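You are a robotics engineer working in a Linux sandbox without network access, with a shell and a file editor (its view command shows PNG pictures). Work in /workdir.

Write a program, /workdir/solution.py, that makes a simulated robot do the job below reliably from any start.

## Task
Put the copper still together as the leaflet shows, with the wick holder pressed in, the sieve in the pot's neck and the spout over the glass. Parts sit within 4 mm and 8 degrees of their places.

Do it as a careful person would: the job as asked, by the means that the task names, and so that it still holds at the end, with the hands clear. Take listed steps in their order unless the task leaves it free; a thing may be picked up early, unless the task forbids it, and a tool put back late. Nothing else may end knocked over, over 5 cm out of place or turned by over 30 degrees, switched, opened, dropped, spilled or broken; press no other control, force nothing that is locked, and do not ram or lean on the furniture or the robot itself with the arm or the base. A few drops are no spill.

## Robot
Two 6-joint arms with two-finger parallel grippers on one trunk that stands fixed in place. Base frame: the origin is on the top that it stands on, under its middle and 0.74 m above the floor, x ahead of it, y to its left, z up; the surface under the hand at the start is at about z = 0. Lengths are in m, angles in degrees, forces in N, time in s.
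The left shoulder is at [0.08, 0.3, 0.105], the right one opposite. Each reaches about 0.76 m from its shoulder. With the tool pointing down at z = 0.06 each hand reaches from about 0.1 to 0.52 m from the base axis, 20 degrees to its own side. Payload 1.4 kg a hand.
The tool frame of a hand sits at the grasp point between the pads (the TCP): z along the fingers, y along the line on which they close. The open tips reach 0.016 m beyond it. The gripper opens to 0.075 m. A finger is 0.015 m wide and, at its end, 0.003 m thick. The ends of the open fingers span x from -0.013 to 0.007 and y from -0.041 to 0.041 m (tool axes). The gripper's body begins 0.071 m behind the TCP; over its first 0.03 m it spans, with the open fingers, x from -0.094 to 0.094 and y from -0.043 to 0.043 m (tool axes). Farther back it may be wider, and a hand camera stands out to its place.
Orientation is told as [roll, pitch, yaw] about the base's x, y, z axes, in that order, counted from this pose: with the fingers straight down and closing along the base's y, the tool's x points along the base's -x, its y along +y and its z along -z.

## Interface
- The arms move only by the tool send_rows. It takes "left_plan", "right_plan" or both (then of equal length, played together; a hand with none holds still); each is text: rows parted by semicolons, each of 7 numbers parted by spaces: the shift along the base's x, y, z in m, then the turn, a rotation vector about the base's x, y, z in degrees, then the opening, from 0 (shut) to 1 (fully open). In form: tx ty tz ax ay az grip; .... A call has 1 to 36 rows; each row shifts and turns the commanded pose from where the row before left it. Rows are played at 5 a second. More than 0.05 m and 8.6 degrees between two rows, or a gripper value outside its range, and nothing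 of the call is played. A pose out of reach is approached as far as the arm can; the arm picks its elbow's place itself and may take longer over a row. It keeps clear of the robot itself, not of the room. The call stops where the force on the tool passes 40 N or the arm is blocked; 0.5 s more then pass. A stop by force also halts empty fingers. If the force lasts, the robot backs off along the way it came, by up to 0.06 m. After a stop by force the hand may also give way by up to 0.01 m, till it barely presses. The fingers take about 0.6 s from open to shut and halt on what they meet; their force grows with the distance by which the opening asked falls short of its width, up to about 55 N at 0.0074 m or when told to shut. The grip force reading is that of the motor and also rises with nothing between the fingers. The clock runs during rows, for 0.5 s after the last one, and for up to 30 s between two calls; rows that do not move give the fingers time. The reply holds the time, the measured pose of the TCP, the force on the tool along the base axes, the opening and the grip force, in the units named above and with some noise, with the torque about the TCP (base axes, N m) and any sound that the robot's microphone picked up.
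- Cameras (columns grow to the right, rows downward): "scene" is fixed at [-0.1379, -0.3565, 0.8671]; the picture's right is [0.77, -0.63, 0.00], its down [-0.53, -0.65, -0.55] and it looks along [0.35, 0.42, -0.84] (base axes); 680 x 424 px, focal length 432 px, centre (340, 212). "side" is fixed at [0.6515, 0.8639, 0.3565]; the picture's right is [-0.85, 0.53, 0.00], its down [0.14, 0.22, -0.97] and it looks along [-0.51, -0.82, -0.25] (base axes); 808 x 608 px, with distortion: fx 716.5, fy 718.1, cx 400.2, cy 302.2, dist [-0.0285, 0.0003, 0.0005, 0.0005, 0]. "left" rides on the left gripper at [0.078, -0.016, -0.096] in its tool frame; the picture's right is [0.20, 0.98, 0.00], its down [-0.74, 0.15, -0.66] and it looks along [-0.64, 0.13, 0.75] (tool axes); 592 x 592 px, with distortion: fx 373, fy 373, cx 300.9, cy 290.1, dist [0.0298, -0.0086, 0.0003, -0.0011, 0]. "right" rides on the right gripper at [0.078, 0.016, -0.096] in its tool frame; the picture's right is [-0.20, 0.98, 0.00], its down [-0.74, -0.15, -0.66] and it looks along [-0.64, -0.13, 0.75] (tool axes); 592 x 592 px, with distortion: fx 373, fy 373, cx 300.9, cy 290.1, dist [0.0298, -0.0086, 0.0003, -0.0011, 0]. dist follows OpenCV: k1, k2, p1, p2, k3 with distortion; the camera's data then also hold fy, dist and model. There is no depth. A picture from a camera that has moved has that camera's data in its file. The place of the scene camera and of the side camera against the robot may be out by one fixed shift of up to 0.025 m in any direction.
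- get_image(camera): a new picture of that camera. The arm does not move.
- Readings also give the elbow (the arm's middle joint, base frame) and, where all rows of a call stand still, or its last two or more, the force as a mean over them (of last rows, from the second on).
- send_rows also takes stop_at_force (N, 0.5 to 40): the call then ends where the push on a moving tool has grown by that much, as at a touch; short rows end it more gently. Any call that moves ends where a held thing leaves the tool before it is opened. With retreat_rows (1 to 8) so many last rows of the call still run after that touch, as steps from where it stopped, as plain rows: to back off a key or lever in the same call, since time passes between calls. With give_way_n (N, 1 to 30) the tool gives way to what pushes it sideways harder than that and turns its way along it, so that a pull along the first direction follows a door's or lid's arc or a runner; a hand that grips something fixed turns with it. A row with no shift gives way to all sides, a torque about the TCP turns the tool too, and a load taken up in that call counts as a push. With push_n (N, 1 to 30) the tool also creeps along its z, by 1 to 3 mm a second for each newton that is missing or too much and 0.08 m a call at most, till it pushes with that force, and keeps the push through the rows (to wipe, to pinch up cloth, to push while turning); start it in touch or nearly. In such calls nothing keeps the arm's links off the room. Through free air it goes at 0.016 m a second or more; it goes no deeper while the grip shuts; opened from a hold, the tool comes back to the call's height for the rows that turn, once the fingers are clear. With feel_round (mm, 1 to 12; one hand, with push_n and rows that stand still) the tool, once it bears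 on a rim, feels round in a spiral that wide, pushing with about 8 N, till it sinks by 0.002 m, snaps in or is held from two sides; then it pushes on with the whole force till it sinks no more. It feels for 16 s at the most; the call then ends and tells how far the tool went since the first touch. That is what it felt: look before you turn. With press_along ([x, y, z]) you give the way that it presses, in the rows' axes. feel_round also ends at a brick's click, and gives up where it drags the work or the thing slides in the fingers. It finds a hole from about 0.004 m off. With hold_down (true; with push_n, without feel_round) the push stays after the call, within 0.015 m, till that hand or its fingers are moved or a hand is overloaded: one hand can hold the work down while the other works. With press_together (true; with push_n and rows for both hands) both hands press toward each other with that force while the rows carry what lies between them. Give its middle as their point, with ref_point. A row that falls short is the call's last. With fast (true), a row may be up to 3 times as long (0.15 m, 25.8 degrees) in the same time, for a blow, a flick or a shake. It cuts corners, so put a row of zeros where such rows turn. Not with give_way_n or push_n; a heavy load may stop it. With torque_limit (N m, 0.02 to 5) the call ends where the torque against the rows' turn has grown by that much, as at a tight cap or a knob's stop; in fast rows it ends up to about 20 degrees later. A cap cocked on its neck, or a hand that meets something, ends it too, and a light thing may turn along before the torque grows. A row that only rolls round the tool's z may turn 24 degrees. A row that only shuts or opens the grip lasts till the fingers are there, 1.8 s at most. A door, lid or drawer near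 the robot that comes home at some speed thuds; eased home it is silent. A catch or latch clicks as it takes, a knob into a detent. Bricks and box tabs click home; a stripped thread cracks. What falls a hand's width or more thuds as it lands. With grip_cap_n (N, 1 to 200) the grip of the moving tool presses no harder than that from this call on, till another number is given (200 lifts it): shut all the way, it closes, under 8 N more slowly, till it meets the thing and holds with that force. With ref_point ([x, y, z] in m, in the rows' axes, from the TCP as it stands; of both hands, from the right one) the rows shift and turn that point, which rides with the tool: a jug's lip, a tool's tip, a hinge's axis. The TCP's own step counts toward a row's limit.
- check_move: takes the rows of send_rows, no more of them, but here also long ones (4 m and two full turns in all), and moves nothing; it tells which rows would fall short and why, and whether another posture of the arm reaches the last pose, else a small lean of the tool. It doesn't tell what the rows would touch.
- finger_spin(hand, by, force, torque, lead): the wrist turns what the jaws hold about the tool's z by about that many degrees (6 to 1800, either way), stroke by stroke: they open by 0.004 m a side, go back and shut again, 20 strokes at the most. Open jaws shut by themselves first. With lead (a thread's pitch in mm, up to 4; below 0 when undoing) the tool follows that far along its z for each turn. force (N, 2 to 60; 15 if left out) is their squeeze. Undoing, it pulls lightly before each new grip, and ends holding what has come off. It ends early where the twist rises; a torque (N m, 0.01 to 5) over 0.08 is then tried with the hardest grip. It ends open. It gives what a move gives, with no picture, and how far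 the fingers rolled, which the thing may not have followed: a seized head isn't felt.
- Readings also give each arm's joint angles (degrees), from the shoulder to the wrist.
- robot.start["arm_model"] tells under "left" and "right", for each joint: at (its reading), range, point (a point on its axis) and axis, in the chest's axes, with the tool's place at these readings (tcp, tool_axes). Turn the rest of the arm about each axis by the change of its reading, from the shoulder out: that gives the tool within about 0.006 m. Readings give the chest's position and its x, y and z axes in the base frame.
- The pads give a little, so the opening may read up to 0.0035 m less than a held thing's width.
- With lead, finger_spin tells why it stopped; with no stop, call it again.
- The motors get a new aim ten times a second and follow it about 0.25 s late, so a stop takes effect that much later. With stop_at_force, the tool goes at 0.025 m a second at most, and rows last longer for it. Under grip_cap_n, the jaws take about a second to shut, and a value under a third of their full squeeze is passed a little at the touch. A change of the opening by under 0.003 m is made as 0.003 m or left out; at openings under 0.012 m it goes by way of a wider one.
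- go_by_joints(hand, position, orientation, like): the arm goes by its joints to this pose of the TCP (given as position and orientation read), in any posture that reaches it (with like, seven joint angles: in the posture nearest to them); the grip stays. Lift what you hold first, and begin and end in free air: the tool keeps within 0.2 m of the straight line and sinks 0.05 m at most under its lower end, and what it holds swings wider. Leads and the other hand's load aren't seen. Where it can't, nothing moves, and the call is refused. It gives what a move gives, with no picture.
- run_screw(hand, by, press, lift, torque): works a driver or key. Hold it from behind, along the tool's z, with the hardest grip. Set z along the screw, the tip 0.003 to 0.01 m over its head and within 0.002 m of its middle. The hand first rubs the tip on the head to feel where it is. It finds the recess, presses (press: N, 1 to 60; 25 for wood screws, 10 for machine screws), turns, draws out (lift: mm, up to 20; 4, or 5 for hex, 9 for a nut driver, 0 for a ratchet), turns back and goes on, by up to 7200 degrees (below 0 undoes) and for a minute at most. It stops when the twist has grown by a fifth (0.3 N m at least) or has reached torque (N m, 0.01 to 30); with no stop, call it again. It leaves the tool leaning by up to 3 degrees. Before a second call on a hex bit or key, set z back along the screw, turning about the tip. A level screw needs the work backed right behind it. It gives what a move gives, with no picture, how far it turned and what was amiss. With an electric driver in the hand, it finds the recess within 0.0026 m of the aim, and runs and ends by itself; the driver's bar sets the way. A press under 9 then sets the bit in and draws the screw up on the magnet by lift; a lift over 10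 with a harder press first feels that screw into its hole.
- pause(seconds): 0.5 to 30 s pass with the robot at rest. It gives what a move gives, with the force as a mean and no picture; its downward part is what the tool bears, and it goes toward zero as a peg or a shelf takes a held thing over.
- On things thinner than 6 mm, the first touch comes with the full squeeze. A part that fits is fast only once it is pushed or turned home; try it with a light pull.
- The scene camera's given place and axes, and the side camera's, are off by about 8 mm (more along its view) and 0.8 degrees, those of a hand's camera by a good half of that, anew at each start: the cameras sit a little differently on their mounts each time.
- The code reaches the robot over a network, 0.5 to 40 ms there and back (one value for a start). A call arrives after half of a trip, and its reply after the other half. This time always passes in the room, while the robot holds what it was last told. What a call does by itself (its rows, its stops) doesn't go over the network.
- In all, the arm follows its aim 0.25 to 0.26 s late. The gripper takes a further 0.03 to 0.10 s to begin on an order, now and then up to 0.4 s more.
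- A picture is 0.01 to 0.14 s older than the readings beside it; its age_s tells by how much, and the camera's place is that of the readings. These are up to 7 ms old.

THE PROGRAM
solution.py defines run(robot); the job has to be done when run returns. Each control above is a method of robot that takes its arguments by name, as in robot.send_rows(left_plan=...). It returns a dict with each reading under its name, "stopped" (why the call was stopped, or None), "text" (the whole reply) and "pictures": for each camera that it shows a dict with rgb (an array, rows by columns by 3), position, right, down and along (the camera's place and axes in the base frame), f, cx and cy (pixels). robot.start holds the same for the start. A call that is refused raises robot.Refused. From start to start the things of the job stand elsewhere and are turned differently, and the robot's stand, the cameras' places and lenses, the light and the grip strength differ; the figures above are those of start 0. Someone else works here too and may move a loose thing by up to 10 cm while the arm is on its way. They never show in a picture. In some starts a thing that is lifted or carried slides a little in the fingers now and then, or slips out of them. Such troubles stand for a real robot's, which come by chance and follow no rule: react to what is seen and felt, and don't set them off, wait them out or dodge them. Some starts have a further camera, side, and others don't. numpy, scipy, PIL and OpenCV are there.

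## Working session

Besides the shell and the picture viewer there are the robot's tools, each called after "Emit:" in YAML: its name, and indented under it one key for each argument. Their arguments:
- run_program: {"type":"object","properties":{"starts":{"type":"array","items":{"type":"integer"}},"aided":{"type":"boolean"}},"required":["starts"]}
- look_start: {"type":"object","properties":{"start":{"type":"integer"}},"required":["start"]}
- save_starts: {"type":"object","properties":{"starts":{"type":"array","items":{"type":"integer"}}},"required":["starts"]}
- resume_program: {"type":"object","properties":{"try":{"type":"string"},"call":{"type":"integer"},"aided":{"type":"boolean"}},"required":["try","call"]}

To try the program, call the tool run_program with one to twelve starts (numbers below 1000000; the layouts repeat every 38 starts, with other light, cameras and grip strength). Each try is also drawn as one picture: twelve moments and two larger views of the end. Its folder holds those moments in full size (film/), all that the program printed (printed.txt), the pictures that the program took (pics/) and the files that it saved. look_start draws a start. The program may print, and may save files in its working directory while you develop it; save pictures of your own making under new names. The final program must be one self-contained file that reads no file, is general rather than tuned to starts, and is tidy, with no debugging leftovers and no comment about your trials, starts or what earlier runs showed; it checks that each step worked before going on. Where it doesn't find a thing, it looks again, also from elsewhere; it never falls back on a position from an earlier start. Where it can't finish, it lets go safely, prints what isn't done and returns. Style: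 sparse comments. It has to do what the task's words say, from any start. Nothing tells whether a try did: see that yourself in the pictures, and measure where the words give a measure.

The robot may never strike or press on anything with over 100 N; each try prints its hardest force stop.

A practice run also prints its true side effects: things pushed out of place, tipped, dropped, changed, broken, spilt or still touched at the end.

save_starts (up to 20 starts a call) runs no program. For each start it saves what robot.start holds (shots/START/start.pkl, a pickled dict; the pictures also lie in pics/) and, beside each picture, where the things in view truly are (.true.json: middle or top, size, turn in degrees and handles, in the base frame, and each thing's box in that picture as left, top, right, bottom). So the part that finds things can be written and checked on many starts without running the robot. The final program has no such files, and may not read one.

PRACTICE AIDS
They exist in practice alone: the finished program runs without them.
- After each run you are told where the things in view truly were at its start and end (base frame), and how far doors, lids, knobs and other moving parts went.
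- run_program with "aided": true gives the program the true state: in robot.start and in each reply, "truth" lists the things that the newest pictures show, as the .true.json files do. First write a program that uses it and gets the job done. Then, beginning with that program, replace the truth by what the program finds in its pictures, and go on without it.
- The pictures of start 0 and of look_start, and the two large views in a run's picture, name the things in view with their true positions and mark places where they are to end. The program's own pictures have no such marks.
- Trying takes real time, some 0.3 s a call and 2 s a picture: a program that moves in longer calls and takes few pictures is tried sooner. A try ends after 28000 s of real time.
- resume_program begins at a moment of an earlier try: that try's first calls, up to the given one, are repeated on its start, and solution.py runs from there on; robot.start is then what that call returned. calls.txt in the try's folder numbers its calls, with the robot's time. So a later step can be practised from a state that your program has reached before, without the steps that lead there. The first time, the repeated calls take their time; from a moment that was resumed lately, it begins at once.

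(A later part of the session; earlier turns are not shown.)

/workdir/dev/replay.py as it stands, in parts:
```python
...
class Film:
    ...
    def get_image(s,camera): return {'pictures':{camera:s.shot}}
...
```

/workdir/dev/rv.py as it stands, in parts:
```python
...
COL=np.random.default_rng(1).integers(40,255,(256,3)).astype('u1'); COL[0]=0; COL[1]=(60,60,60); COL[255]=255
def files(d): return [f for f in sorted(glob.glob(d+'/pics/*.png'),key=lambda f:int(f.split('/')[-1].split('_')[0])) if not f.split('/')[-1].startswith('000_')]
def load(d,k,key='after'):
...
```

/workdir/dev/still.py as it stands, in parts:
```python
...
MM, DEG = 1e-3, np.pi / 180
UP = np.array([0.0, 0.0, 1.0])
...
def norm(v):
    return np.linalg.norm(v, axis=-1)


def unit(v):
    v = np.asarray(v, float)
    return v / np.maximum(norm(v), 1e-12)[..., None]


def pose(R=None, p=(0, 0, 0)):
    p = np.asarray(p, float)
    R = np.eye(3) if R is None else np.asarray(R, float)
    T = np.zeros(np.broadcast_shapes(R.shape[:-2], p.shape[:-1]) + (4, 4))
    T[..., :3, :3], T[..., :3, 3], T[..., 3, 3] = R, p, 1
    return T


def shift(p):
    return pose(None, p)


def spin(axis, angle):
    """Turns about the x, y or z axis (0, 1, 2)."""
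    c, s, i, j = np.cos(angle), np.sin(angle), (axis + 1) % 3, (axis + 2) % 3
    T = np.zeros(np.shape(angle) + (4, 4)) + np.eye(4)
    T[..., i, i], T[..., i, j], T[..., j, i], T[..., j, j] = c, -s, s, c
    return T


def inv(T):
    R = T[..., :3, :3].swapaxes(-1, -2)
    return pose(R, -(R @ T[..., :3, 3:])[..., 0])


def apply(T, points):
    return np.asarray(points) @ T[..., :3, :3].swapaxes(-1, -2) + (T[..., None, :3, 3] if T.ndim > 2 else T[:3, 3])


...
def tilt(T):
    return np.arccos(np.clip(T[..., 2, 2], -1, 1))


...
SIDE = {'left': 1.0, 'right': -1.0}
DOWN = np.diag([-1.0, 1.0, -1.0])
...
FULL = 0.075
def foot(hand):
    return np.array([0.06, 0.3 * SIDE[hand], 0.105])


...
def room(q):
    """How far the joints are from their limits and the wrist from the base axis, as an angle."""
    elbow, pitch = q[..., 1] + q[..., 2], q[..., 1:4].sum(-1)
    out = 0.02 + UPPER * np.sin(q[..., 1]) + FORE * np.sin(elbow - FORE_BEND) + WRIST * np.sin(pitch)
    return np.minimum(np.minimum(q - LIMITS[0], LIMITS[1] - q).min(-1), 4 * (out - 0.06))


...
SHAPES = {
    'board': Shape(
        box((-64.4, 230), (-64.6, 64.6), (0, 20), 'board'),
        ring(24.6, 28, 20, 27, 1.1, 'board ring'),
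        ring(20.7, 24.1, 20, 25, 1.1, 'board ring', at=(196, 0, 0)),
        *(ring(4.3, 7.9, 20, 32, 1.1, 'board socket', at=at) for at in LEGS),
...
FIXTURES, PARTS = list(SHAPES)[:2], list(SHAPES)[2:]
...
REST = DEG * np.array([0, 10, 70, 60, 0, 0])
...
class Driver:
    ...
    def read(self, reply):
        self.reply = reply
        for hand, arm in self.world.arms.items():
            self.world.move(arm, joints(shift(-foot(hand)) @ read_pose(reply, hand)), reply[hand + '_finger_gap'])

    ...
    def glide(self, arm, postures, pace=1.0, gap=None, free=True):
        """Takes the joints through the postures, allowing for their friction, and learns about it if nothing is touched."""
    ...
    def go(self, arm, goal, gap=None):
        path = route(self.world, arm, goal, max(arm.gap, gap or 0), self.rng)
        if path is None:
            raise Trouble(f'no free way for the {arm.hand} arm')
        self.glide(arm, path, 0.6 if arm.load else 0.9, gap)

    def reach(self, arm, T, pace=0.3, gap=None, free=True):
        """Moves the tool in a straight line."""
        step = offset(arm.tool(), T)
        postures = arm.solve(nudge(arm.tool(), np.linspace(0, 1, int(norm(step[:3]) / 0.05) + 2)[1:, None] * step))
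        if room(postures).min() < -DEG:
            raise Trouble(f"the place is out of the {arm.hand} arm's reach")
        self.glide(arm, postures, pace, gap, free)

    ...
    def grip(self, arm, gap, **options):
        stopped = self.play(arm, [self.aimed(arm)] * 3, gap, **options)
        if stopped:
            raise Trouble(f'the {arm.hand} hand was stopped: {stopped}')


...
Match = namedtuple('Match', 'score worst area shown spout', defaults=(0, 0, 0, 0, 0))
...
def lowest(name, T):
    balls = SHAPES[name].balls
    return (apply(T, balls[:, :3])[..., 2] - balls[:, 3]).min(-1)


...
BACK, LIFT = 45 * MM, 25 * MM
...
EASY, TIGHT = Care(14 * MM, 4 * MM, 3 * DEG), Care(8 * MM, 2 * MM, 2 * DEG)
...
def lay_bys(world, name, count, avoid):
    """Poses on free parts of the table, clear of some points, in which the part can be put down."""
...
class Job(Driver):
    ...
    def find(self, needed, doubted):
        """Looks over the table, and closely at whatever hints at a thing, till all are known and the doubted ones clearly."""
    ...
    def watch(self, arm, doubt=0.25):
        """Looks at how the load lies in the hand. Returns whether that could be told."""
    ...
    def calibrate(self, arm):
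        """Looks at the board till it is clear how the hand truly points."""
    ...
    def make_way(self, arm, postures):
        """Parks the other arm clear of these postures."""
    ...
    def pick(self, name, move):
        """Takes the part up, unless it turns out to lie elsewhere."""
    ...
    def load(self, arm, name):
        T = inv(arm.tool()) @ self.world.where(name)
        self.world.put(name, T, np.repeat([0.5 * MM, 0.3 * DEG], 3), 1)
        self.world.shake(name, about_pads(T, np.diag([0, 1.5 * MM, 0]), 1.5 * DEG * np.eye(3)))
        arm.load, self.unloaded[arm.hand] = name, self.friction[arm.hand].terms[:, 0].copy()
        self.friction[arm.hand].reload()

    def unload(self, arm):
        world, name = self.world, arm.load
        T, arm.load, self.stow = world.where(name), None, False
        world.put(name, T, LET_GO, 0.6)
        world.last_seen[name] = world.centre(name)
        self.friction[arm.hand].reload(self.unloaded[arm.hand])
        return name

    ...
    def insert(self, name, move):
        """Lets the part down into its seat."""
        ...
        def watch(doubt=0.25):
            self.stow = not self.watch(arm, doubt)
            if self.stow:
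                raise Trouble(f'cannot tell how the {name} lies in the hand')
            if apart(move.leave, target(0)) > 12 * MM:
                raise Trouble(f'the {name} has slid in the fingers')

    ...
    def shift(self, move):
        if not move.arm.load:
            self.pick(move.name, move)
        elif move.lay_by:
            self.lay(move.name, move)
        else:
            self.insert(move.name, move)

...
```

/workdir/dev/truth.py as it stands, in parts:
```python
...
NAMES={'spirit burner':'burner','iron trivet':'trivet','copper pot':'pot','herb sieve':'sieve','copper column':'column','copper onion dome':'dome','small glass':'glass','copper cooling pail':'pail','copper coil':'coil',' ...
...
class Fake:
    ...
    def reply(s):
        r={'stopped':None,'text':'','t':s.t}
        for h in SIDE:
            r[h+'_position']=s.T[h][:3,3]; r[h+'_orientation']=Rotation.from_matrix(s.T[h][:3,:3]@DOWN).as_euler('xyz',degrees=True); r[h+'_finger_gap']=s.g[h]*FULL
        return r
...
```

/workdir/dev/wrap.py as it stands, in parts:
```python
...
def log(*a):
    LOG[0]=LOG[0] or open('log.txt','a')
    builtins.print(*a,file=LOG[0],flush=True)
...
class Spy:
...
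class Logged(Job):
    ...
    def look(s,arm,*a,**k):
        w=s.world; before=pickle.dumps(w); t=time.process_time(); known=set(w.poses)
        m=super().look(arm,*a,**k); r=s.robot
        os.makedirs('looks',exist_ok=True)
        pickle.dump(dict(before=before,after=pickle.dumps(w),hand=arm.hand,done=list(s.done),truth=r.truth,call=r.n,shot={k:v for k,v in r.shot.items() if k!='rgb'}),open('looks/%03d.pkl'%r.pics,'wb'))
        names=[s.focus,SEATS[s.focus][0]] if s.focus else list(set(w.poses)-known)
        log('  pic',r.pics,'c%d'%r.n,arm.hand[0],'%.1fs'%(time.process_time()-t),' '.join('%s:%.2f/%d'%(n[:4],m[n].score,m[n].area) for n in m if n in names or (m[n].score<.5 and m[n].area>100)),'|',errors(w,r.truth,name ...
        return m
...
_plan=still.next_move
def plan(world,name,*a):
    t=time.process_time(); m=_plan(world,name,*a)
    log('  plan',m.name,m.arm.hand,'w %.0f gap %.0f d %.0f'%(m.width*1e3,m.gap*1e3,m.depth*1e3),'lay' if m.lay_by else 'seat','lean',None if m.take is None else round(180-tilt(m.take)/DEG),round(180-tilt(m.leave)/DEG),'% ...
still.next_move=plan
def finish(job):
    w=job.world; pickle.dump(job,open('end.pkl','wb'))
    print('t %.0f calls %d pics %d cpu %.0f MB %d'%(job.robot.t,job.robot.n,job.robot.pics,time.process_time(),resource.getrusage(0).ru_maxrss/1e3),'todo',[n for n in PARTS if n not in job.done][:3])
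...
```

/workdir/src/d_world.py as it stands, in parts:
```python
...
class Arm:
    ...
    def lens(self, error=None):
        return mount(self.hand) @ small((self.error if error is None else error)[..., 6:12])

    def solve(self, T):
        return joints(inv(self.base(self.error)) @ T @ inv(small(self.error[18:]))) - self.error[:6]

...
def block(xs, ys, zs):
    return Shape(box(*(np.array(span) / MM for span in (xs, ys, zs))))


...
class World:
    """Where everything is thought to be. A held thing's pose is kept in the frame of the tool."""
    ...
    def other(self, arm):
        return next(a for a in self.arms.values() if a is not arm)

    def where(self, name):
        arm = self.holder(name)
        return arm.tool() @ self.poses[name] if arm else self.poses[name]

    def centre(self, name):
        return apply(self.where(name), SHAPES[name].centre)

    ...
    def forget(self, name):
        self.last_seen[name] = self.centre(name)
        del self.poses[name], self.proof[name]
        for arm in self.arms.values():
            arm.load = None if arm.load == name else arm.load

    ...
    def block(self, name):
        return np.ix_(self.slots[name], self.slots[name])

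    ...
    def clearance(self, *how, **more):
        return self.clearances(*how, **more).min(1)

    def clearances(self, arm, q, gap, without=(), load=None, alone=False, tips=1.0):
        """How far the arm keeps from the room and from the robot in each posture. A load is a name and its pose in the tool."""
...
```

```bash
cd /workdir/dev; cat > drops.py <<'EOF'
"""Development only: lets parts fall and takes pictures of them."""
from wrap import *
import wrap
FALLEN={}
_obstacles=World.obstacles
World.obstacles=lambda s,without:_obstacles(s,without)+[(b,shift(c*[1,1,0])) for b,c in FALLEN.values()]
def random_view(job,c,span):
    w=job.world; rng=job.rng; arms=list(w.arms.values()); rng.shuffle(arms)
    for arm in sorted(arms,key=lambda a:norm(c-foot(a.hand))+rng.uniform(0,.25)):
        n=3000; bearing=np.arctan2(*(c-foot(arm.hand))[1::-1]); turn,pitch,roll=(rng.normal(0,1,(3,n)).T*[.8,.45,1.]+[0,.3,0]).T
        cam=spin(2,bearing+turn)@spin(1,-pitch)@pose(DOWN)@spin(2,roll)@arm.lens()
        sight=unit(np.c_[rng.uniform(-.35,.35,n),rng.uniform(-.45,.05,n),np.ones(n)]); sight=(cam[:,:3,:3]@sight[...,None])[...,0]
        cam[:,:3,3]=c-sight*(span*rng.uniform(.9,1.25,(n,1))); q=arm.solve(cam@inv(arm.lens())); q=q[(room(q)>.1)&(sight[:,2]<-.3)][:300]
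        if not len(q): continue
        for g in q[(w.clearances(arm,q,FULL)>[.022,.03]).all(1)][:3]:
            try: job.go(arm,g,rng.choice([FULL,FULL,rng.uniform(.03,FULL)])); job.look(arm); return True
            except Trouble as t: log('!!',t)
def whereabouts(job,robot):
    for cam in('scene',):
        for t in robot.get_image(camera=cam).get('truth') or []:
            n=NAMES.get(t['name'])
            if n in FALLEN:
                r=SHAPES[n].radius*.85; c=np.array(t['centre']); FALLEN[n]=(block((-r,r),(-r,r),(0,min(2*abs(c[2]),c[2]+r)+.005)),c)
                if n==job.focus: log('FELL',n,np.array(t['centre'])*1e3,'tilt',t['tilt'])
def let_fall(job,robot,name):
    w=job.world; rng=job.rng; far=[np.array([9.,9,0])]
    job.find([name],[name])
    move=plan(w,name,EASY,avoid=far)[0] or plan(w,name,TIGHT,avoid=far)[0]
    if not move: return log('!! no plan')
    arm=move.arm
    try:
        job.pick(name,move)
        spots=np.unique(np.array([apply(T,SHAPES[name].centre)*[1,1,0] for T in lay_bys(w,name,8,())]).round(3),axis=0); n=6000
        tool=spin(2,rng.uniform(-2,2,n))@spin(1,rng.uniform(-1.9,.9,n))@spin(0,rng.normal(0,.8,n))@pose(DOWN)@spin(2,rng.uniform(-2,2,n))
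        T=tool@w.poses[name]; T[:,:3,3]+=spots[rng.integers(len(spots),size=n)]-apply(T,SHAPES[name].centre[None])[:,0]
        h=rng.choice([.02,.04,.1]); T[:,2,3]+=h+rng.uniform(0,.04,n)-lowest(name,T); q=arm.solve(T@inv(w.poses[name])); ok=room(q)>.08
        want=rng.choice([80,100,130,170])*DEG; q=q[ok][np.argsort(abs(tilt(T[ok])-want))][:600]
        for g in q[w.clearance(arm,q,FULL,load=(name,w.poses[name]),alone=True)>.012][:4]:
            try: job.make_way(arm,g[None]); job.go(arm,g); break
            except Trouble as t:
                log('!!',t)
                if not arm.load: raise
        job.watch(arm); log('  tilt %.0f at'%(tilt(w.where(name))/DEG),w.centre(name)*1e3,'low %.0f'%(lowest(name,w.where(name))*1e3))
    except Trouble as t:
        log('!!',t)
        if name in w.poses and not arm.load: return
    c=w.centre(name) if name in w.poses else w.last_seen[name]
    if arm.load: job.unload(arm); job.forget(name)
    job.done.append(name); job.unfound.add(name); FALLEN[name]=(block((-.03,.03),(-.03,.03),(0,.04)),c)
    job.grip(arm,FULL)
    for T in(arm.tool()@shift(-BACK*UP),None):
        try: job.reach(arm,shift(.05*UP)@arm.tool() if T is None else T,.3)
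        except Trouble as t: log('!!',t)
    job.make_way(w.other(arm),w.other(arm).q[None]); robot.pause(seconds=3); whereabouts(job,robot); c=FALLEN[name][1]
    if c[2]>-.01:
        for span in(.3,.24,.2,.17,.15,.135,.125): random_view(job,c,max(span,1.6*SHAPES[name].radius))
def run(robot):
    spy=Spy(robot); job=Logged(spy); job.rng=rng=np.random.default_rng(int(os.getcwd().split('start')[-1]))
    try:
        for arm in job.world.arms.values(): job.glide(arm,[DEG*np.array([0,15,70,70,0,0]),REST])
        for arm in job.world.arms.values(): job.calibrate(arm)
        job.find(FIXTURES,PARTS)
        for name in rng.permutation(PARTS):
            name=job.focus=str(name); log('ADVANCE',name)
            try: let_fall(job,robot,name)
            except (Trouble,Lost) as t: log('!!',t)
            if any(a.load for a in job.world.arms.values()): break
    except Exception: log(traceback.format_exc()); print(traceback.format_exc()[-400:])
    finish(job)
EOF
sed -i "s/if not f.split('\/')\[-1\].startswith('000_')\]/if not f.split('\/')[-1].startswith('000_') and 'scene' not in f]/" rv.py; grep -n "def files" rv.py; ls ../runs/025_start191/pics | head -8
cat > ../solution.py <<'EOF'
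import sys; sys.path.insert(0,'/workdir/dev')
from drops import run
EOF
python3 -c "import drops"
```

```text
6:def files(d): return [f for f in sorted(glob.glob(d+'/pics/*.png'),key=lambda f:int(f.split('/')[-1].split('_')[0])) if not f.split('/')[-1].startswith('000_') and 'scene' not in f]
000_left.json
000_left.png
000_right.json
000_right.png
000_scene.json
000_scene.png
000_side.json
000_side.png
```

Emit:
run_program:
  starts: [204,205,206,207,208,209,210,211,212]
  aided: true

```text
start 204: the program ran to its end; ended at 51 s after 24 calls; force stops 0; side effects: none; picture: runs/026_start204/film.png
truly, at the start (base frame, m): spirit burner middle [0.203, 0.114, 0.015], turned 50.0 degrees; iron trivet middle [0.475, 0.086, 0.034], turned 79.0 degrees; copper pot middle [0.481, 0.325, 0.045], turned -55.0 degrees; herb sieve middle [0.079, 0.168, 0.019], turned 131.0 degrees; copper column middle [0.49, -0.146, 0.029], turned -67.0 degrees; copper onion dome middle [0.22, 0.356, 0.037], turned 120.0 degrees; small glass middle [0.215, -0.15, 0.02], turned 65.0 degrees; copper cooling pail middle [0.133, -0.508, 0.045], turned -91.0 degrees; copper coil middle [0.142, -0.023, 0.024], turned -51.0 degrees; swan neck pipe middle [0.47, -0.335, 0.077], turned -90.0 degrees; round thermometer middle [0.538, -0.28, 0.016], turned 66.0 degrees; wick holder middle [0.378, -0.437, 0.011], turned -102.0 degrees; leaflet middle [0.651, -0.026, 0.133], turned -90.0 degrees
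truly, at the end (base frame, m): spirit burner middle [0.203, 0.114, 0.015], turned 50.0 degrees; iron trivet middle [0.475, 0.086, 0.034], turned 79.0 degrees; copper pot middle [0.481, 0.325, 0.045], turned -55.0 degrees; herb sieve middle [0.079, 0.168, 0.019], turned 131.0 degrees; copper column middle [0.49, -0.146, 0.029], turned -67.0 degrees; copper onion dome middle [0.22, 0.356, 0.037], turned 120.0 degrees; small glass middle [0.215, -0.15, 0.02], turned 65.0 degrees; copper cooling pail middle [0.133, -0.508, 0.045], turned -91.0 degrees; copper coil middle [0.142, -0.023, 0.024], turned -51.0 degrees; swan neck pipe middle [0.47, -0.335, 0.077], turned -90.0 degrees; round thermometer middle [0.538, -0.28, 0.016], turned 66.0 degrees; wick holder middle [0.378, -0.437, 0.011], turned -102.0 degrees; leaflet middle [0.651, -0.026, 0.133], turned -90.0 degrees
Traceback (most recent call last):
  File "/workdir/dev/drops.py", line 65, in run
    try: let_fall(job,robot,name)
         ~~~~~~~~^^^^^^^^^^^^^^^^
  File "/workdir/dev/drops.py", line 28, in let_fall
    move=plan(w,name,EASY,avoid=far)[0] or plan(w,name,TIGHT,avoid=far)[0]
         ~~~~^^^^^^^^^^^^^^^^^^^^^^^
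TypeError: plan() got an unexpected keyword argument 'avoid'

t 51 calls 24 pics 11 cpu 11 MB 171 todo ['burner', 'wick', 'trivet']

start 205: the program ran to its end; ended at 61 s after 30 calls; force stops 0; side effects: none; picture: runs/026_start205/film.png
truly, at the start (base frame, m): spirit burner middle [0.111, 0.11, 0.015], turned 110.0 degrees; iron trivet middle [0.288, 0.248, 0.034], turned 122.0 degrees; copper pot middle [0.569, 0.196, 0.045], turned -20.0 degrees; herb sieve middle [0.21, 0.012, 0.019], turned -124.0 degrees; copper column middle [0.332, 0.131, 0.029], turned 37.0 degrees; copper onion dome middle [0.442, 0.379, 0.037], turned 118.0 degrees; small glass middle [0.382, -0.32, 0.02], turned 108.0 degrees; copper cooling pail middle [0.457, -0.133, 0.045], turned -168.0 degrees; copper coil middle [0.114, -0.095, 0.024], turned -6.0 degrees; swan neck pipe middle [0.47, -0.385, 0.077], turned -90.0 degrees; round thermometer middle [0.168, -0.402, 0.016], turned -91.0 degrees; wick holder middle [0.449, -0.495, 0.011], turned 36.0 degrees; leaflet middle [0.642, -0.148, 0.133], turned -91.0 degrees
truly, at the end (base frame, m): spirit burner middle [0.111, 0.11, 0.015], turned 110.0 degrees; iron trivet middle [0.288, 0.248, 0.034], turned 122.0 degrees; copper pot middle [0.569, 0.196, 0.045], turned -20.0 degrees; herb sieve middle [0.21, 0.012, 0.019], turned -124.0 degrees; copper column middle [0.332, 0.131, 0.029], turned 37.0 degrees; copper onion dome middle [0.442, 0.379, 0.037], turned 118.0 degrees; small glass middle [0.382, -0.32, 0.02], turned 108.0 degrees; copper cooling pail middle [0.457, -0.133, 0.045], turned -168.0 degrees; copper coil middle [0.114, -0.095, 0.024], turned -6.0 degrees; swan neck pipe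 middle [0.47, -0.385, 0.077], turned -90.0 degrees; round thermometer middle [0.168, -0.402, 0.016], turned -91.0 degrees; wick holder middle [0.449, -0.495, 0.011], turned 36.0 degrees; hive roof middle [0.385, 0.915, 0.027], turned 0.0 degrees
Traceback (most recent call last):
  File "/workdir/dev/drops.py", line 65, in run
    try: let_fall(job,robot,name)
         ~~~~~~~~^^^^^^^^^^^^^^^^
  File "/workdir/dev/drops.py", line 28, in let_fall
    move=plan(w,name,EASY,avoid=far)[0] or plan(w,name,TIGHT,avoid=far)[0]
         ~~~~^^^^^^^^^^^^^^^^^^^^^^^
TypeError: plan() got an unexpected keyword argument 'avoid'

t 60 calls 30 pics 14 cpu 12 MB 177 todo ['burner', 'wick', 'trivet']

start 206: the program ran to its end; ended at 50 s after 23 calls; force stops 0; side effects: none; picture: runs/026_start206/film.png
truly, at the start (base frame, m): spirit burner middle [0.474, 0.317, 0.015], turned -19.0 degrees; iron trivet middle [0.463, -0.004, 0.034], turned -126.0 degrees; copper pot middle [0.195, 0.291, 0.045], turned 175.0 degrees; herb sieve middle [0.519, 0.241, 0.019], turned 0.0 degrees; copper column middle [0.429, 0.156, 0.029], turned -174.0 degrees; copper onion dome middle [0.33, 0.189, 0.037], turned -114.0 degrees; small glass middle [0.142, -0.397, 0.02], turned 107.0 degrees; copper cooling pail middle [0.345, -0.426, 0.045], turned -63.0 degrees; copper coil middle [0.504, -0.294, 0.024], turned -129.0 degrees; swan neck pipe middle [0.47, -0.435, 0.077], turned -90.0 degrees; round thermometer middle [0.153, -0.236, 0.016], turned -172.0 degrees; wick holder middle [0.201, -0.193, 0.011], turned -75.0 degrees
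truly, at the end (base frame, m): spirit burner middle [0.474, 0.317, 0.015], turned -19.0 degrees; iron trivet middle [0.463, -0.004, 0.034], turned -126.0 degrees; copper pot middle [0.195, 0.291, 0.045], turned 175.0 degrees; herb sieve middle [0.519, 0.241, 0.019], turned 0.0 degrees; copper column middle [0.429, 0.156, 0.029], turned -174.0 degrees; copper onion dome middle [0.33, 0.189, 0.037], turned -114.0 degrees; small glass middle [0.142, -0.397, 0.02], turned 107.0 degrees; copper cooling pail middle [0.345, -0.426, 0.045], turned -63.0 degrees; copper coil middle [0.504, -0.294, 0.024], turned -129.0 degrees; swan neck pipe middle [0.47, -0.435, 0.077], turned -90.0 degrees; round thermometer middle [0.153, -0.236, 0.016], turned -172.0 degrees; wick holder middle [0.201, -0.193, 0.011], turned -75.0 degrees; leaflet middle [0.649, -0.15, 0.133], turned -90.0 degrees
Traceback (most recent call last):
  File "/workdir/dev/drops.py", line 65, in run
    try: let_fall(job,robot,name)
         ~~~~~~~~^^^^^^^^^^^^^^^^
  File "/workdir/dev/drops.py", line 28, in let_fall
    move=plan(w,name,EASY,avoid=far)[0] or plan(w,name,TIGHT,avoid=far)[0]
         ~~~~^^^^^^^^^^^^^^^^^^^^^^^
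TypeError: plan() got an unexpected keyword argument 'avoid'

t 50 calls 23 pics 10 cpu 10 MB 178 todo ['burner', 'wick', 'trivet']

start 207: the program ran to its end; ended at 44 s after 22 calls; force stops 0; side effects: none; picture: runs/026_start207/film.png
truly, at the start (base frame, m): spirit burner middle [0.216, 0.063, 0.015], turned 59.0 degrees; iron trivet middle [0.457, 0.037, 0.034], turned 9.0 degrees; copper pot middle [0.109, 0.081, 0.045], turned 92.0 degrees; herb sieve middle [0.317, 0.026, 0.019], turned -158.0 degrees; copper column middle [0.471, -0.144, 0.029], turned 169.0 degrees; copper onion dome middle [0.238, 0.326, 0.037], turned 145.0 degrees; small glass middle [0.155, -0.238, 0.02], turned 145.0 degrees; copper cooling pail middle [0.194, -0.092, 0.045], turned 85.0 degrees; copper coil middle [0.358, -0.442, 0.024], turned 77.0 degrees; swan neck pipe middle [0.47, -0.435, 0.077], turned -90.0 degrees; round thermometer middle [0.372, -0.539, 0.016], turned 56.0 degrees
truly, at the end (base frame, m): spirit burner middle [0.216, 0.063, 0.015], turned 59.0 degrees; iron trivet middle [0.457, 0.037, 0.034], turned 9.0 degrees; copper pot middle [0.109, 0.081, 0.045], turned 92.0 degrees; herb sieve middle [0.317, 0.026, 0.019], turned -158.0 degrees; copper column middle [0.471, -0.144, 0.029], turned 169.0 degrees; copper onion dome middle [0.238, 0.326, 0.037], turned 145.0 degrees; small glass middle [0.155, -0.238, 0.02], turned 145.0 degrees; copper cooling pail middle [0.194, -0.092, 0.045], turned 85.0 degrees; copper coil middle [0.358, -0.442, 0.024], turned 77.0 degrees; swan neck pipe middle [0.47, -0.435, 0.077], turned -90.0 degrees; round thermometer middle [0.372, -0.539, 0.016], turned 56.0 degrees; wick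 holder middle [0.516, -0.422, 0.011], turned -106.0 degrees; leaflet middle [0.648, -0.15, 0.133], turned -92.0 degrees
Traceback (most recent call last):
  File "/workdir/dev/drops.py", line 65, in run
    try: let_fall(job,robot,name)
         ~~~~~~~~^^^^^^^^^^^^^^^^
  File "/workdir/dev/drops.py", line 28, in let_fall
    move=plan(w,name,EASY,avoid=far)[0] or plan(w,name,TIGHT,avoid=far)[0]
         ~~~~^^^^^^^^^^^^^^^^^^^^^^^
TypeError: plan() got an unexpected keyword argument 'avoid'

t 44 calls 22 pics 10 cpu 10 MB 177 todo ['burner', 'wick', 'trivet']

start 208: the program ran to its end; ended at 60 s after 32 calls; force stops 0; side effects: none; picture: runs/026_start208/film.png
truly, at the start (base frame, m): spirit burner middle [0.337, 0.293, 0.015], turned 80.0 degrees; iron trivet middle [0.178, 0.442, 0.034], turned -99.0 degrees; copper pot middle [0.447, 0.163, 0.045], turned -148.0 degrees; herb sieve middle [0.444, 0.007, 0.019], turned -168.0 degrees; copper column middle [0.256, 0.221, 0.029], turned -161.0 degrees; copper onion dome middle [0.313, 0.539, 0.037], turned 108.0 degrees; small glass middle [0.218, 0.072, 0.02], turned 58.0 degrees; copper cooling pail middle [0.065, -0.149, 0.045], turned -80.0 degrees; copper coil middle [0.203, -0.355, 0.024], turned -94.0 degrees; swan neck pipe middle [0.47, -0.235, 0.077], turned -90.0 degrees; round thermometer middle [0.512, -0.057, 0.016], turned 159.0 degrees; wick holder middle [0.309, -0.242, 0.014], turned -8.0 degrees; leaflet middle [0.649, 0.05, 0.133], turned -90.0 degrees
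truly, at the end (base frame, m): spirit burner middle [0.337, 0.293, 0.015], turned 80.0 degrees; iron trivet middle [0.178, 0.442, 0.034], turned -99.0 degrees; copper pot middle [0.447, 0.163, 0.045], turned -148.0 degrees; herb sieve middle [0.444, 0.007, 0.019], turned -168.0 degrees; copper column middle [0.256, 0.221, 0.029], turned -161.0 degrees; copper onion dome middle [0.313, 0.539, 0.037], turned 108.0 degrees; small glass middle [0.218, 0.072, 0.02], turned 58.0 degrees; copper cooling pail middle [0.065, -0.149, 0.045], turned -80.0 degrees; copper coil middle [0.203, -0.355, 0.024], turned -94.0 degrees; swan neck pipe middle [0.47, -0.235, 0.077], turned -90.0 degrees; round thermometer middle [0.512, -0.057, 0.016], turned 159.0 degrees; wick holder middle [0.309, -0.242, 0.014], turned -8.0 degrees; leaflet middle [0.649, 0.05, 0.133], turned -90.0 degrees
Traceback (most recent call last):
  File "/workdir/dev/drops.py", line 65, in run
    try: let_fall(job,robot,name)
         ~~~~~~~~^^^^^^^^^^^^^^^^
  File "/workdir/dev/drops.py", line 28, in let_fall
    move=plan(w,name,EASY,avoid=far)[0] or plan(w,name,TIGHT,avoid=far)[0]
         ~~~~^^^^^^^^^^^^^^^^^^^^^^^
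TypeError: plan() got an unexpected keyword argument 'avoid'

t 60 calls 32 pics 15 cpu 13 MB 171 todo ['burner', 'wick', 'trivet']

start 209: the program ran to its end; ended at 38 s after 24 calls; force stops 0; side effects: none; picture: runs/026_start209/film.png
truly, at the start (base frame, m): spirit burner middle [0.459, 0.435, 0.015], turned 75.0 degrees; iron trivet middle [0.429, 0.596, 0.034], turned -24.0 degrees; copper pot middle [0.58, 0.501, 0.045], turned 177.0 degrees; herb sieve middle [0.431, 0.295, 0.019], turned -171.0 degrees; copper column middle [0.482, 0.219, 0.029], turned -90.0 degrees; copper onion dome middle [0.207, 0.388, 0.037], turned 158.0 degrees; small glass middle [0.389, -0.098, 0.02], turned -159.0 degrees; copper cooling pail middle [0.159, -0.126, 0.045], turned 174.0 degrees; copper coil middle [0.202, 0.004, 0.024], turned -78.0 degrees; swan neck pipe middle [0.47, -0.135, 0.077], turned -90.0 degrees; round thermometer middle [0.226, -0.208, 0.016], turned -34.0 degrees; wick holder middle [0.212, 0.065, 0.011], turned -22.0 degrees; leaflet middle [0.649, 0.15, 0.133], turned -90.0 degrees
truly, at the end (base frame, m): spirit burner middle [0.459, 0.435, 0.015], turned 75.0 degrees; iron trivet middle [0.429, 0.596, 0.034], turned -24.0 degrees; copper pot middle [0.58, 0.501, 0.045], turned 177.0 degrees; herb sieve middle [0.431, 0.295, 0.019], turned -171.0 degrees; copper column middle [0.482, 0.219, 0.029], turned -90.0 degrees; copper onion dome middle [0.207, 0.388, 0.037], turned 158.0 degrees; small glass middle [0.389, -0.098, 0.02], turned -159.0 degrees; copper cooling pail middle [0.159, -0.126, 0.045], turned 174.0 degrees; copper coil middle [0.202, 0.004, 0.024], turned -78.0 degrees; swan neck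 pipe middle [0.47, -0.135, 0.077], turned -90.0 degrees; round thermometer middle [0.226, -0.208, 0.016], turned -34.0 degrees; wick holder middle [0.212, 0.065, 0.011], turned -22.0 degrees; leaflet middle [0.649, 0.15, 0.133], turned -90.0 degrees
Traceback (most recent call last):
  File "/workdir/dev/drops.py", line 65, in run
    try: let_fall(job,robot,name)
         ~~~~~~~~^^^^^^^^^^^^^^^^
  File "/workdir/dev/drops.py", line 28, in let_fall
    move=plan(w,name,EASY,avoid=far)[0] or plan(w,name,TIGHT,avoid=far)[0]
         ~~~~^^^^^^^^^^^^^^^^^^^^^^^
TypeError: plan() got an unexpected keyword argument 'avoid'

t 38 calls 24 pics 11 cpu 10 MB 171 todo ['burner', 'wick', 'trivet']

start 210: the program ran to its end; ended at 39 s after 18 calls; force stops 0; side effects: none; picture: runs/026_start210/film.png
truly, at the start (base frame, m): spirit burner middle [0.19, 0.015, 0.015], turned -37.0 degrees; iron trivet middle [0.275, 0.434, 0.034], turned -170.0 degrees; copper pot middle [0.443, 0.285, 0.045], turned -35.0 degrees; herb sieve middle [0.475, 0.132, 0.019], turned -172.0 degrees; copper column middle [0.489, 0.444, 0.029], turned 37.0 degrees; copper onion dome middle [0.401, 0.43, 0.037], turned -90.0 degrees; small glass middle [0.21, 0.106, 0.02], turned -104.0 degrees; copper cooling pail middle [0.4, -0.312, 0.045], turned 94.0 degrees; copper coil middle [0.334, -0.298, 0.024], turned -9.0 degrees; swan neck pipe middle [0.47, -0.185, 0.077], turned -90.0 degrees; round thermometer middle [0.556, -0.156, 0.016], turned 126.0 degrees; wick holder middle [0.316, -0.338, 0.011], turned -44.0 degrees; leaflet middle [0.633, 0.105, 0.133], turned -93.0 degrees
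truly, at the end (base frame, m): spirit burner middle [0.19, 0.015, 0.015], turned -37.0 degrees; iron trivet middle [0.275, 0.434, 0.034], turned -170.0 degrees; copper pot middle [0.443, 0.285, 0.045], turned -35.0 degrees; herb sieve middle [0.475, 0.132, 0.019], turned -172.0 degrees; copper column middle [0.489, 0.444, 0.029], turned 37.0 degrees; copper onion dome middle [0.401, 0.43, 0.037], turned -90.0 degrees; small glass middle [0.21, 0.106, 0.02], turned -104.0 degrees; copper cooling pail middle [0.4, -0.312, 0.045], turned 94.0 degrees; copper coil middle [0.334, -0.298, 0.024], turned -9.0 degrees; swan neck pipe middle [0.47, -0.185, 0.077], turned -90.0 degrees; round thermometer middle [0.556, -0.156, 0.016], turned 126.0 degrees; wick holder middle [0.316, -0.338, 0.011], turned -44.0 degrees; leaflet middle [0.633, 0.105, 0.133], turned -93.0 degrees
Traceback (most recent call last):
  File "/workdir/dev/drops.py", line 65, in run
    try: let_fall(job,robot,name)
         ~~~~~~~~^^^^^^^^^^^^^^^^
  File "/workdir/dev/drops.py", line 28, in let_fall
    move=plan(w,name,EASY,avoid=far)[0] or plan(w,name,TIGHT,avoid=far)[0]
         ~~~~^^^^^^^^^^^^^^^^^^^^^^^
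TypeError: plan() got an unexpected keyword argument 'avoid'

t 39 calls 18 pics 8 cpu 8 MB 170 todo ['burner', 'wick', 'trivet']

start 211: the program ran to its end; ended at 72 s after 42 calls; force stops 0; side effects: none; picture: runs/026_start211/film.png
truly, at the start (base frame, m): spirit burner middle [0.302, 0.368, 0.015], turned -149.0 degrees; iron trivet middle [0.143, 0.562, 0.034], turned -89.0 degrees; copper pot middle [0.485, 0.478, 0.045], turned 97.0 degrees; herb sieve middle [0.461, 0.257, 0.019], turned 43.0 degrees; copper column middle [0.296, 0.467, 0.029], turned -82.0 degrees; copper onion dome middle [0.44, 0.373, 0.037], turned -177.0 degrees; small glass middle [0.077, -0.13, 0.02], turned 119.0 degrees; copper cooling pail middle [0.448, 0.124, 0.045], turned -52.0 degrees; copper coil middle [0.437, -0.308, 0.024], turned 106.0 degrees; swan neck pipe middle [0.47, -0.135, 0.077], turned -90.0 degrees; round thermometer middle [0.319, -0.094, 0.016], turned -153.0 degrees; wick holder middle [0.497, -0.03, 0.011], turned -90.0 degrees; leaflet middle [0.626, 0.161, 0.133], turned -88.0 degrees
truly, at the end (base frame, m): spirit burner middle [0.302, 0.368, 0.015], turned -149.0 degrees; iron trivet middle [0.143, 0.562, 0.034], turned -89.0 degrees; copper pot middle [0.485, 0.478, 0.045], turned 97.0 degrees; herb sieve middle [0.461, 0.257, 0.019], turned 43.0 degrees; copper column middle [0.296, 0.467, 0.029], turned -82.0 degrees; copper onion dome middle [0.44, 0.373, 0.037], turned -177.0 degrees; small glass middle [0.077, -0.13, 0.02], turned 119.0 degrees; copper cooling pail middle [0.448, 0.124, 0.045], turned -52.0 degrees; copper coil middle [0.437, -0.308, 0.024], turned 106.0 degrees; swan neck pipe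 middle [0.47, -0.135, 0.077], turned -90.0 degrees; wick holder middle [0.497, -0.03, 0.011], turned -90.0 degrees; leaflet middle [0.626, 0.161, 0.133], turned -88.0 degrees
Traceback (most recent call last):
  File "/workdir/dev/drops.py", line 65, in run
    try: let_fall(job,robot,name)
         ~~~~~~~~^^^^^^^^^^^^^^^^
  File "/workdir/dev/drops.py", line 28, in let_fall
    move=plan(w,name,EASY,avoid=far)[0] or plan(w,name,TIGHT,avoid=far)[0]
         ~~~~^^^^^^^^^^^^^^^^^^^^^^^
TypeError: plan() got an unexpected keyword argument 'avoid'

t 72 calls 42 pics 20 cpu 17 MB 173 todo ['burner', 'wick', 'trivet']

start 212: the program ran to its end; ended at 72 s after 42 calls; force stops 0; side effects: none; picture: runs/026_start212/film.png
truly, at the start (base frame, m): spirit burner middle [0.381, 0.727, 0.015], turned -7.0 degrees; iron trivet middle [0.324, 0.54, 0.034], turned -91.0 degrees; copper pot middle [0.482, 0.546, 0.045], turned 180.0 degrees; herb sieve middle [0.1, 0.594, 0.019], turned 166.0 degrees; copper column middle [0.468, 0.117, 0.029], turned -29.0 degrees; copper onion dome middle [0.337, 0.646, 0.037], turned 166.0 degrees; small glass middle [0.479, 0.286, 0.02], turned -69.0 degrees; copper cooling pail middle [0.374, 0.007, 0.045], turned 2.0 degrees; copper coil middle [0.21, 0.052, 0.024], turned -84.0 degrees; swan neck pipe middle [0.47, -0.035, 0.077], turned -90.0 degrees; round thermometer middle [0.558, -0.069, 0.016], turned 85.0 degrees; wick holder middle [0.43, 0.231, 0.011], turned 99.0 degrees; leaflet middle [0.649, 0.25, 0.133], turned -90.0 degrees; oak stave middle [0.375, -0.693, 0.048], turned -180.0 degrees; oak stave middle [0.285, -0.693, 0.048], turned -180.0 degrees
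truly, at the end (base frame, m): spirit burner middle [0.381, 0.727, 0.015], turned -7.0 degrees; iron trivet middle [0.324, 0.54, 0.034], turned -91.0 degrees; copper pot middle [0.482, 0.546, 0.045], turned 180.0 degrees; herb sieve middle [0.1, 0.594, 0.019], turned 166.0 degrees; copper column middle [0.468, 0.117, 0.029], turned -29.0 degrees; copper onion dome middle [0.337, 0.646, 0.037], turned 166.0 degrees; small glass middle [0.479, 0.286, 0.02], turned -69.0 degrees; copper cooling pail middle [0.374, 0.007, 0.045], turned 2.0 degrees; copper coil middle [0.21, 0.052, 0.024], turned -84.0 degrees; swan neck pipe middle [0.47, -0.035, 0.077], turned -90.0 degrees; round thermometer middle [0.558, -0.069, 0.016], turned 85.0 degrees; wick holder middle [0.43, 0.231, 0.011], turned 99.0 degrees; leaflet middle [0.649, 0.25, 0.133], turned -90.0 degrees
Traceback (most recent call last):
  File "/workdir/dev/drops.py", line 65, in run
    try: let_fall(job,robot,name)
         ~~~~~~~~^^^^^^^^^^^^^^^^
  File "/workdir/dev/drops.py", line 28, in let_fall
    move=plan(w,name,EASY,avoid=far)[0] or plan(w,name,TIGHT,avoid=far)[0]
         ~~~~^^^^^^^^^^^^^^^^^^^^^^^
TypeError: plan() got an unexpected keyword argument 'avoid'

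t 72 calls 42 pics 20 cpu 15 MB 171 todo ['burner', 'wick', 'trivet']
```

```bash
cd /workdir/dev; sed -i 's/move=plan(w,name,EASY,avoid=far)\[0\] or plan(w,name,TIGHT,avoid=far)\[0\]/move=still.plan(w,name,EASY,avoid=far)[0] or still.plan(w,name,TIGHT,avoid=far)[0]/' drops.py; sed -i 's/^def plan(world,name,\*a):/def planned(world,name,*a):/; s/^still.next_move=plan$/still.next_move=planned/' wrap.py
cat > dry.py <<'EOF'
"""dry run of the drop harness on a fake robot"""
from drops import *
import drops,collections
job=pickle.load(open('../runs/026_start204/end.pkl','rb')); os.chdir('../tmp'); open('log.txt','w')
class F(Fake):
    n=0; pics=0
    def pause(s,seconds): pass
    def get_image(s,camera): return {'truth':[]}
    def send_rows(s,**kw):
        r=super().send_rows(**kw)
        for h in SIDE:
            if s.g[h]==0: r[h+'_finger_gap']=s.width
        return r
r=F(); r.T=dict(job.aim); job.robot=r; job.reply=r.reply()
Logged.look=lambda s,arm:collections.defaultdict(lambda:Match(1),{n:Match(1) for n in PARTS})
pick=Logged.pick
def p(s,n,m): r.width=m.width; return pick(s,n,m)
Logged.pick=p
for name in PARTS:
    job.focus=name; t=time.process_time()
    try: let_fall(job,r,name)
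    except Trouble as e: print(e)
    print(name,r.calls,'%.0f'%r.t,'%.1f'%(time.process_time()-t))
EOF
python3 dry.py; grep -E 'tilt|!!' ../tmp/log.txt
```

```text
burner 28 42 1.5
wick 47 93 11.0
trivet 67 139 2.8
pot 88 184 1.2
sieve 108 227 1.1
column 129 280 1.4
dome 149 326 1.3
glass 170 379 1.7
pail 191 429 3.4
coil 211 469 1.4
pipe 231 519 2.0
thermometer 251 573 5.4
  tilt 96 at [ 376.4 -273.4  153.6] low 130
  tilt 80 at [180.3 102.4  64.7] low 53
!! the place is out of the right arm's reach
  tilt 100 at [ 377.5 -378.1  159.8] low 107
  tilt 95 at [497.  341.7 117. ] low 68
  tilt 90 at [467. 117.  86.] low 66
  tilt 81 at [346.8 206.9  80.4] low 56
  tilt 96 at [467.  -63.  167.9] low 139
  tilt 79 at [362.  132.   92.3] low 70
  tilt 89 at [451.9 222.   94. ] low 46
  tilt 80 at [242.  207.   83.3] low 56
  tilt 100 at [347.  357.  177.1] low 131
!! the place is out of the left arm's reach
  tilt 97 at [ 167. -123.   72.] low 56
!! the place is out of the right arm's reach
```

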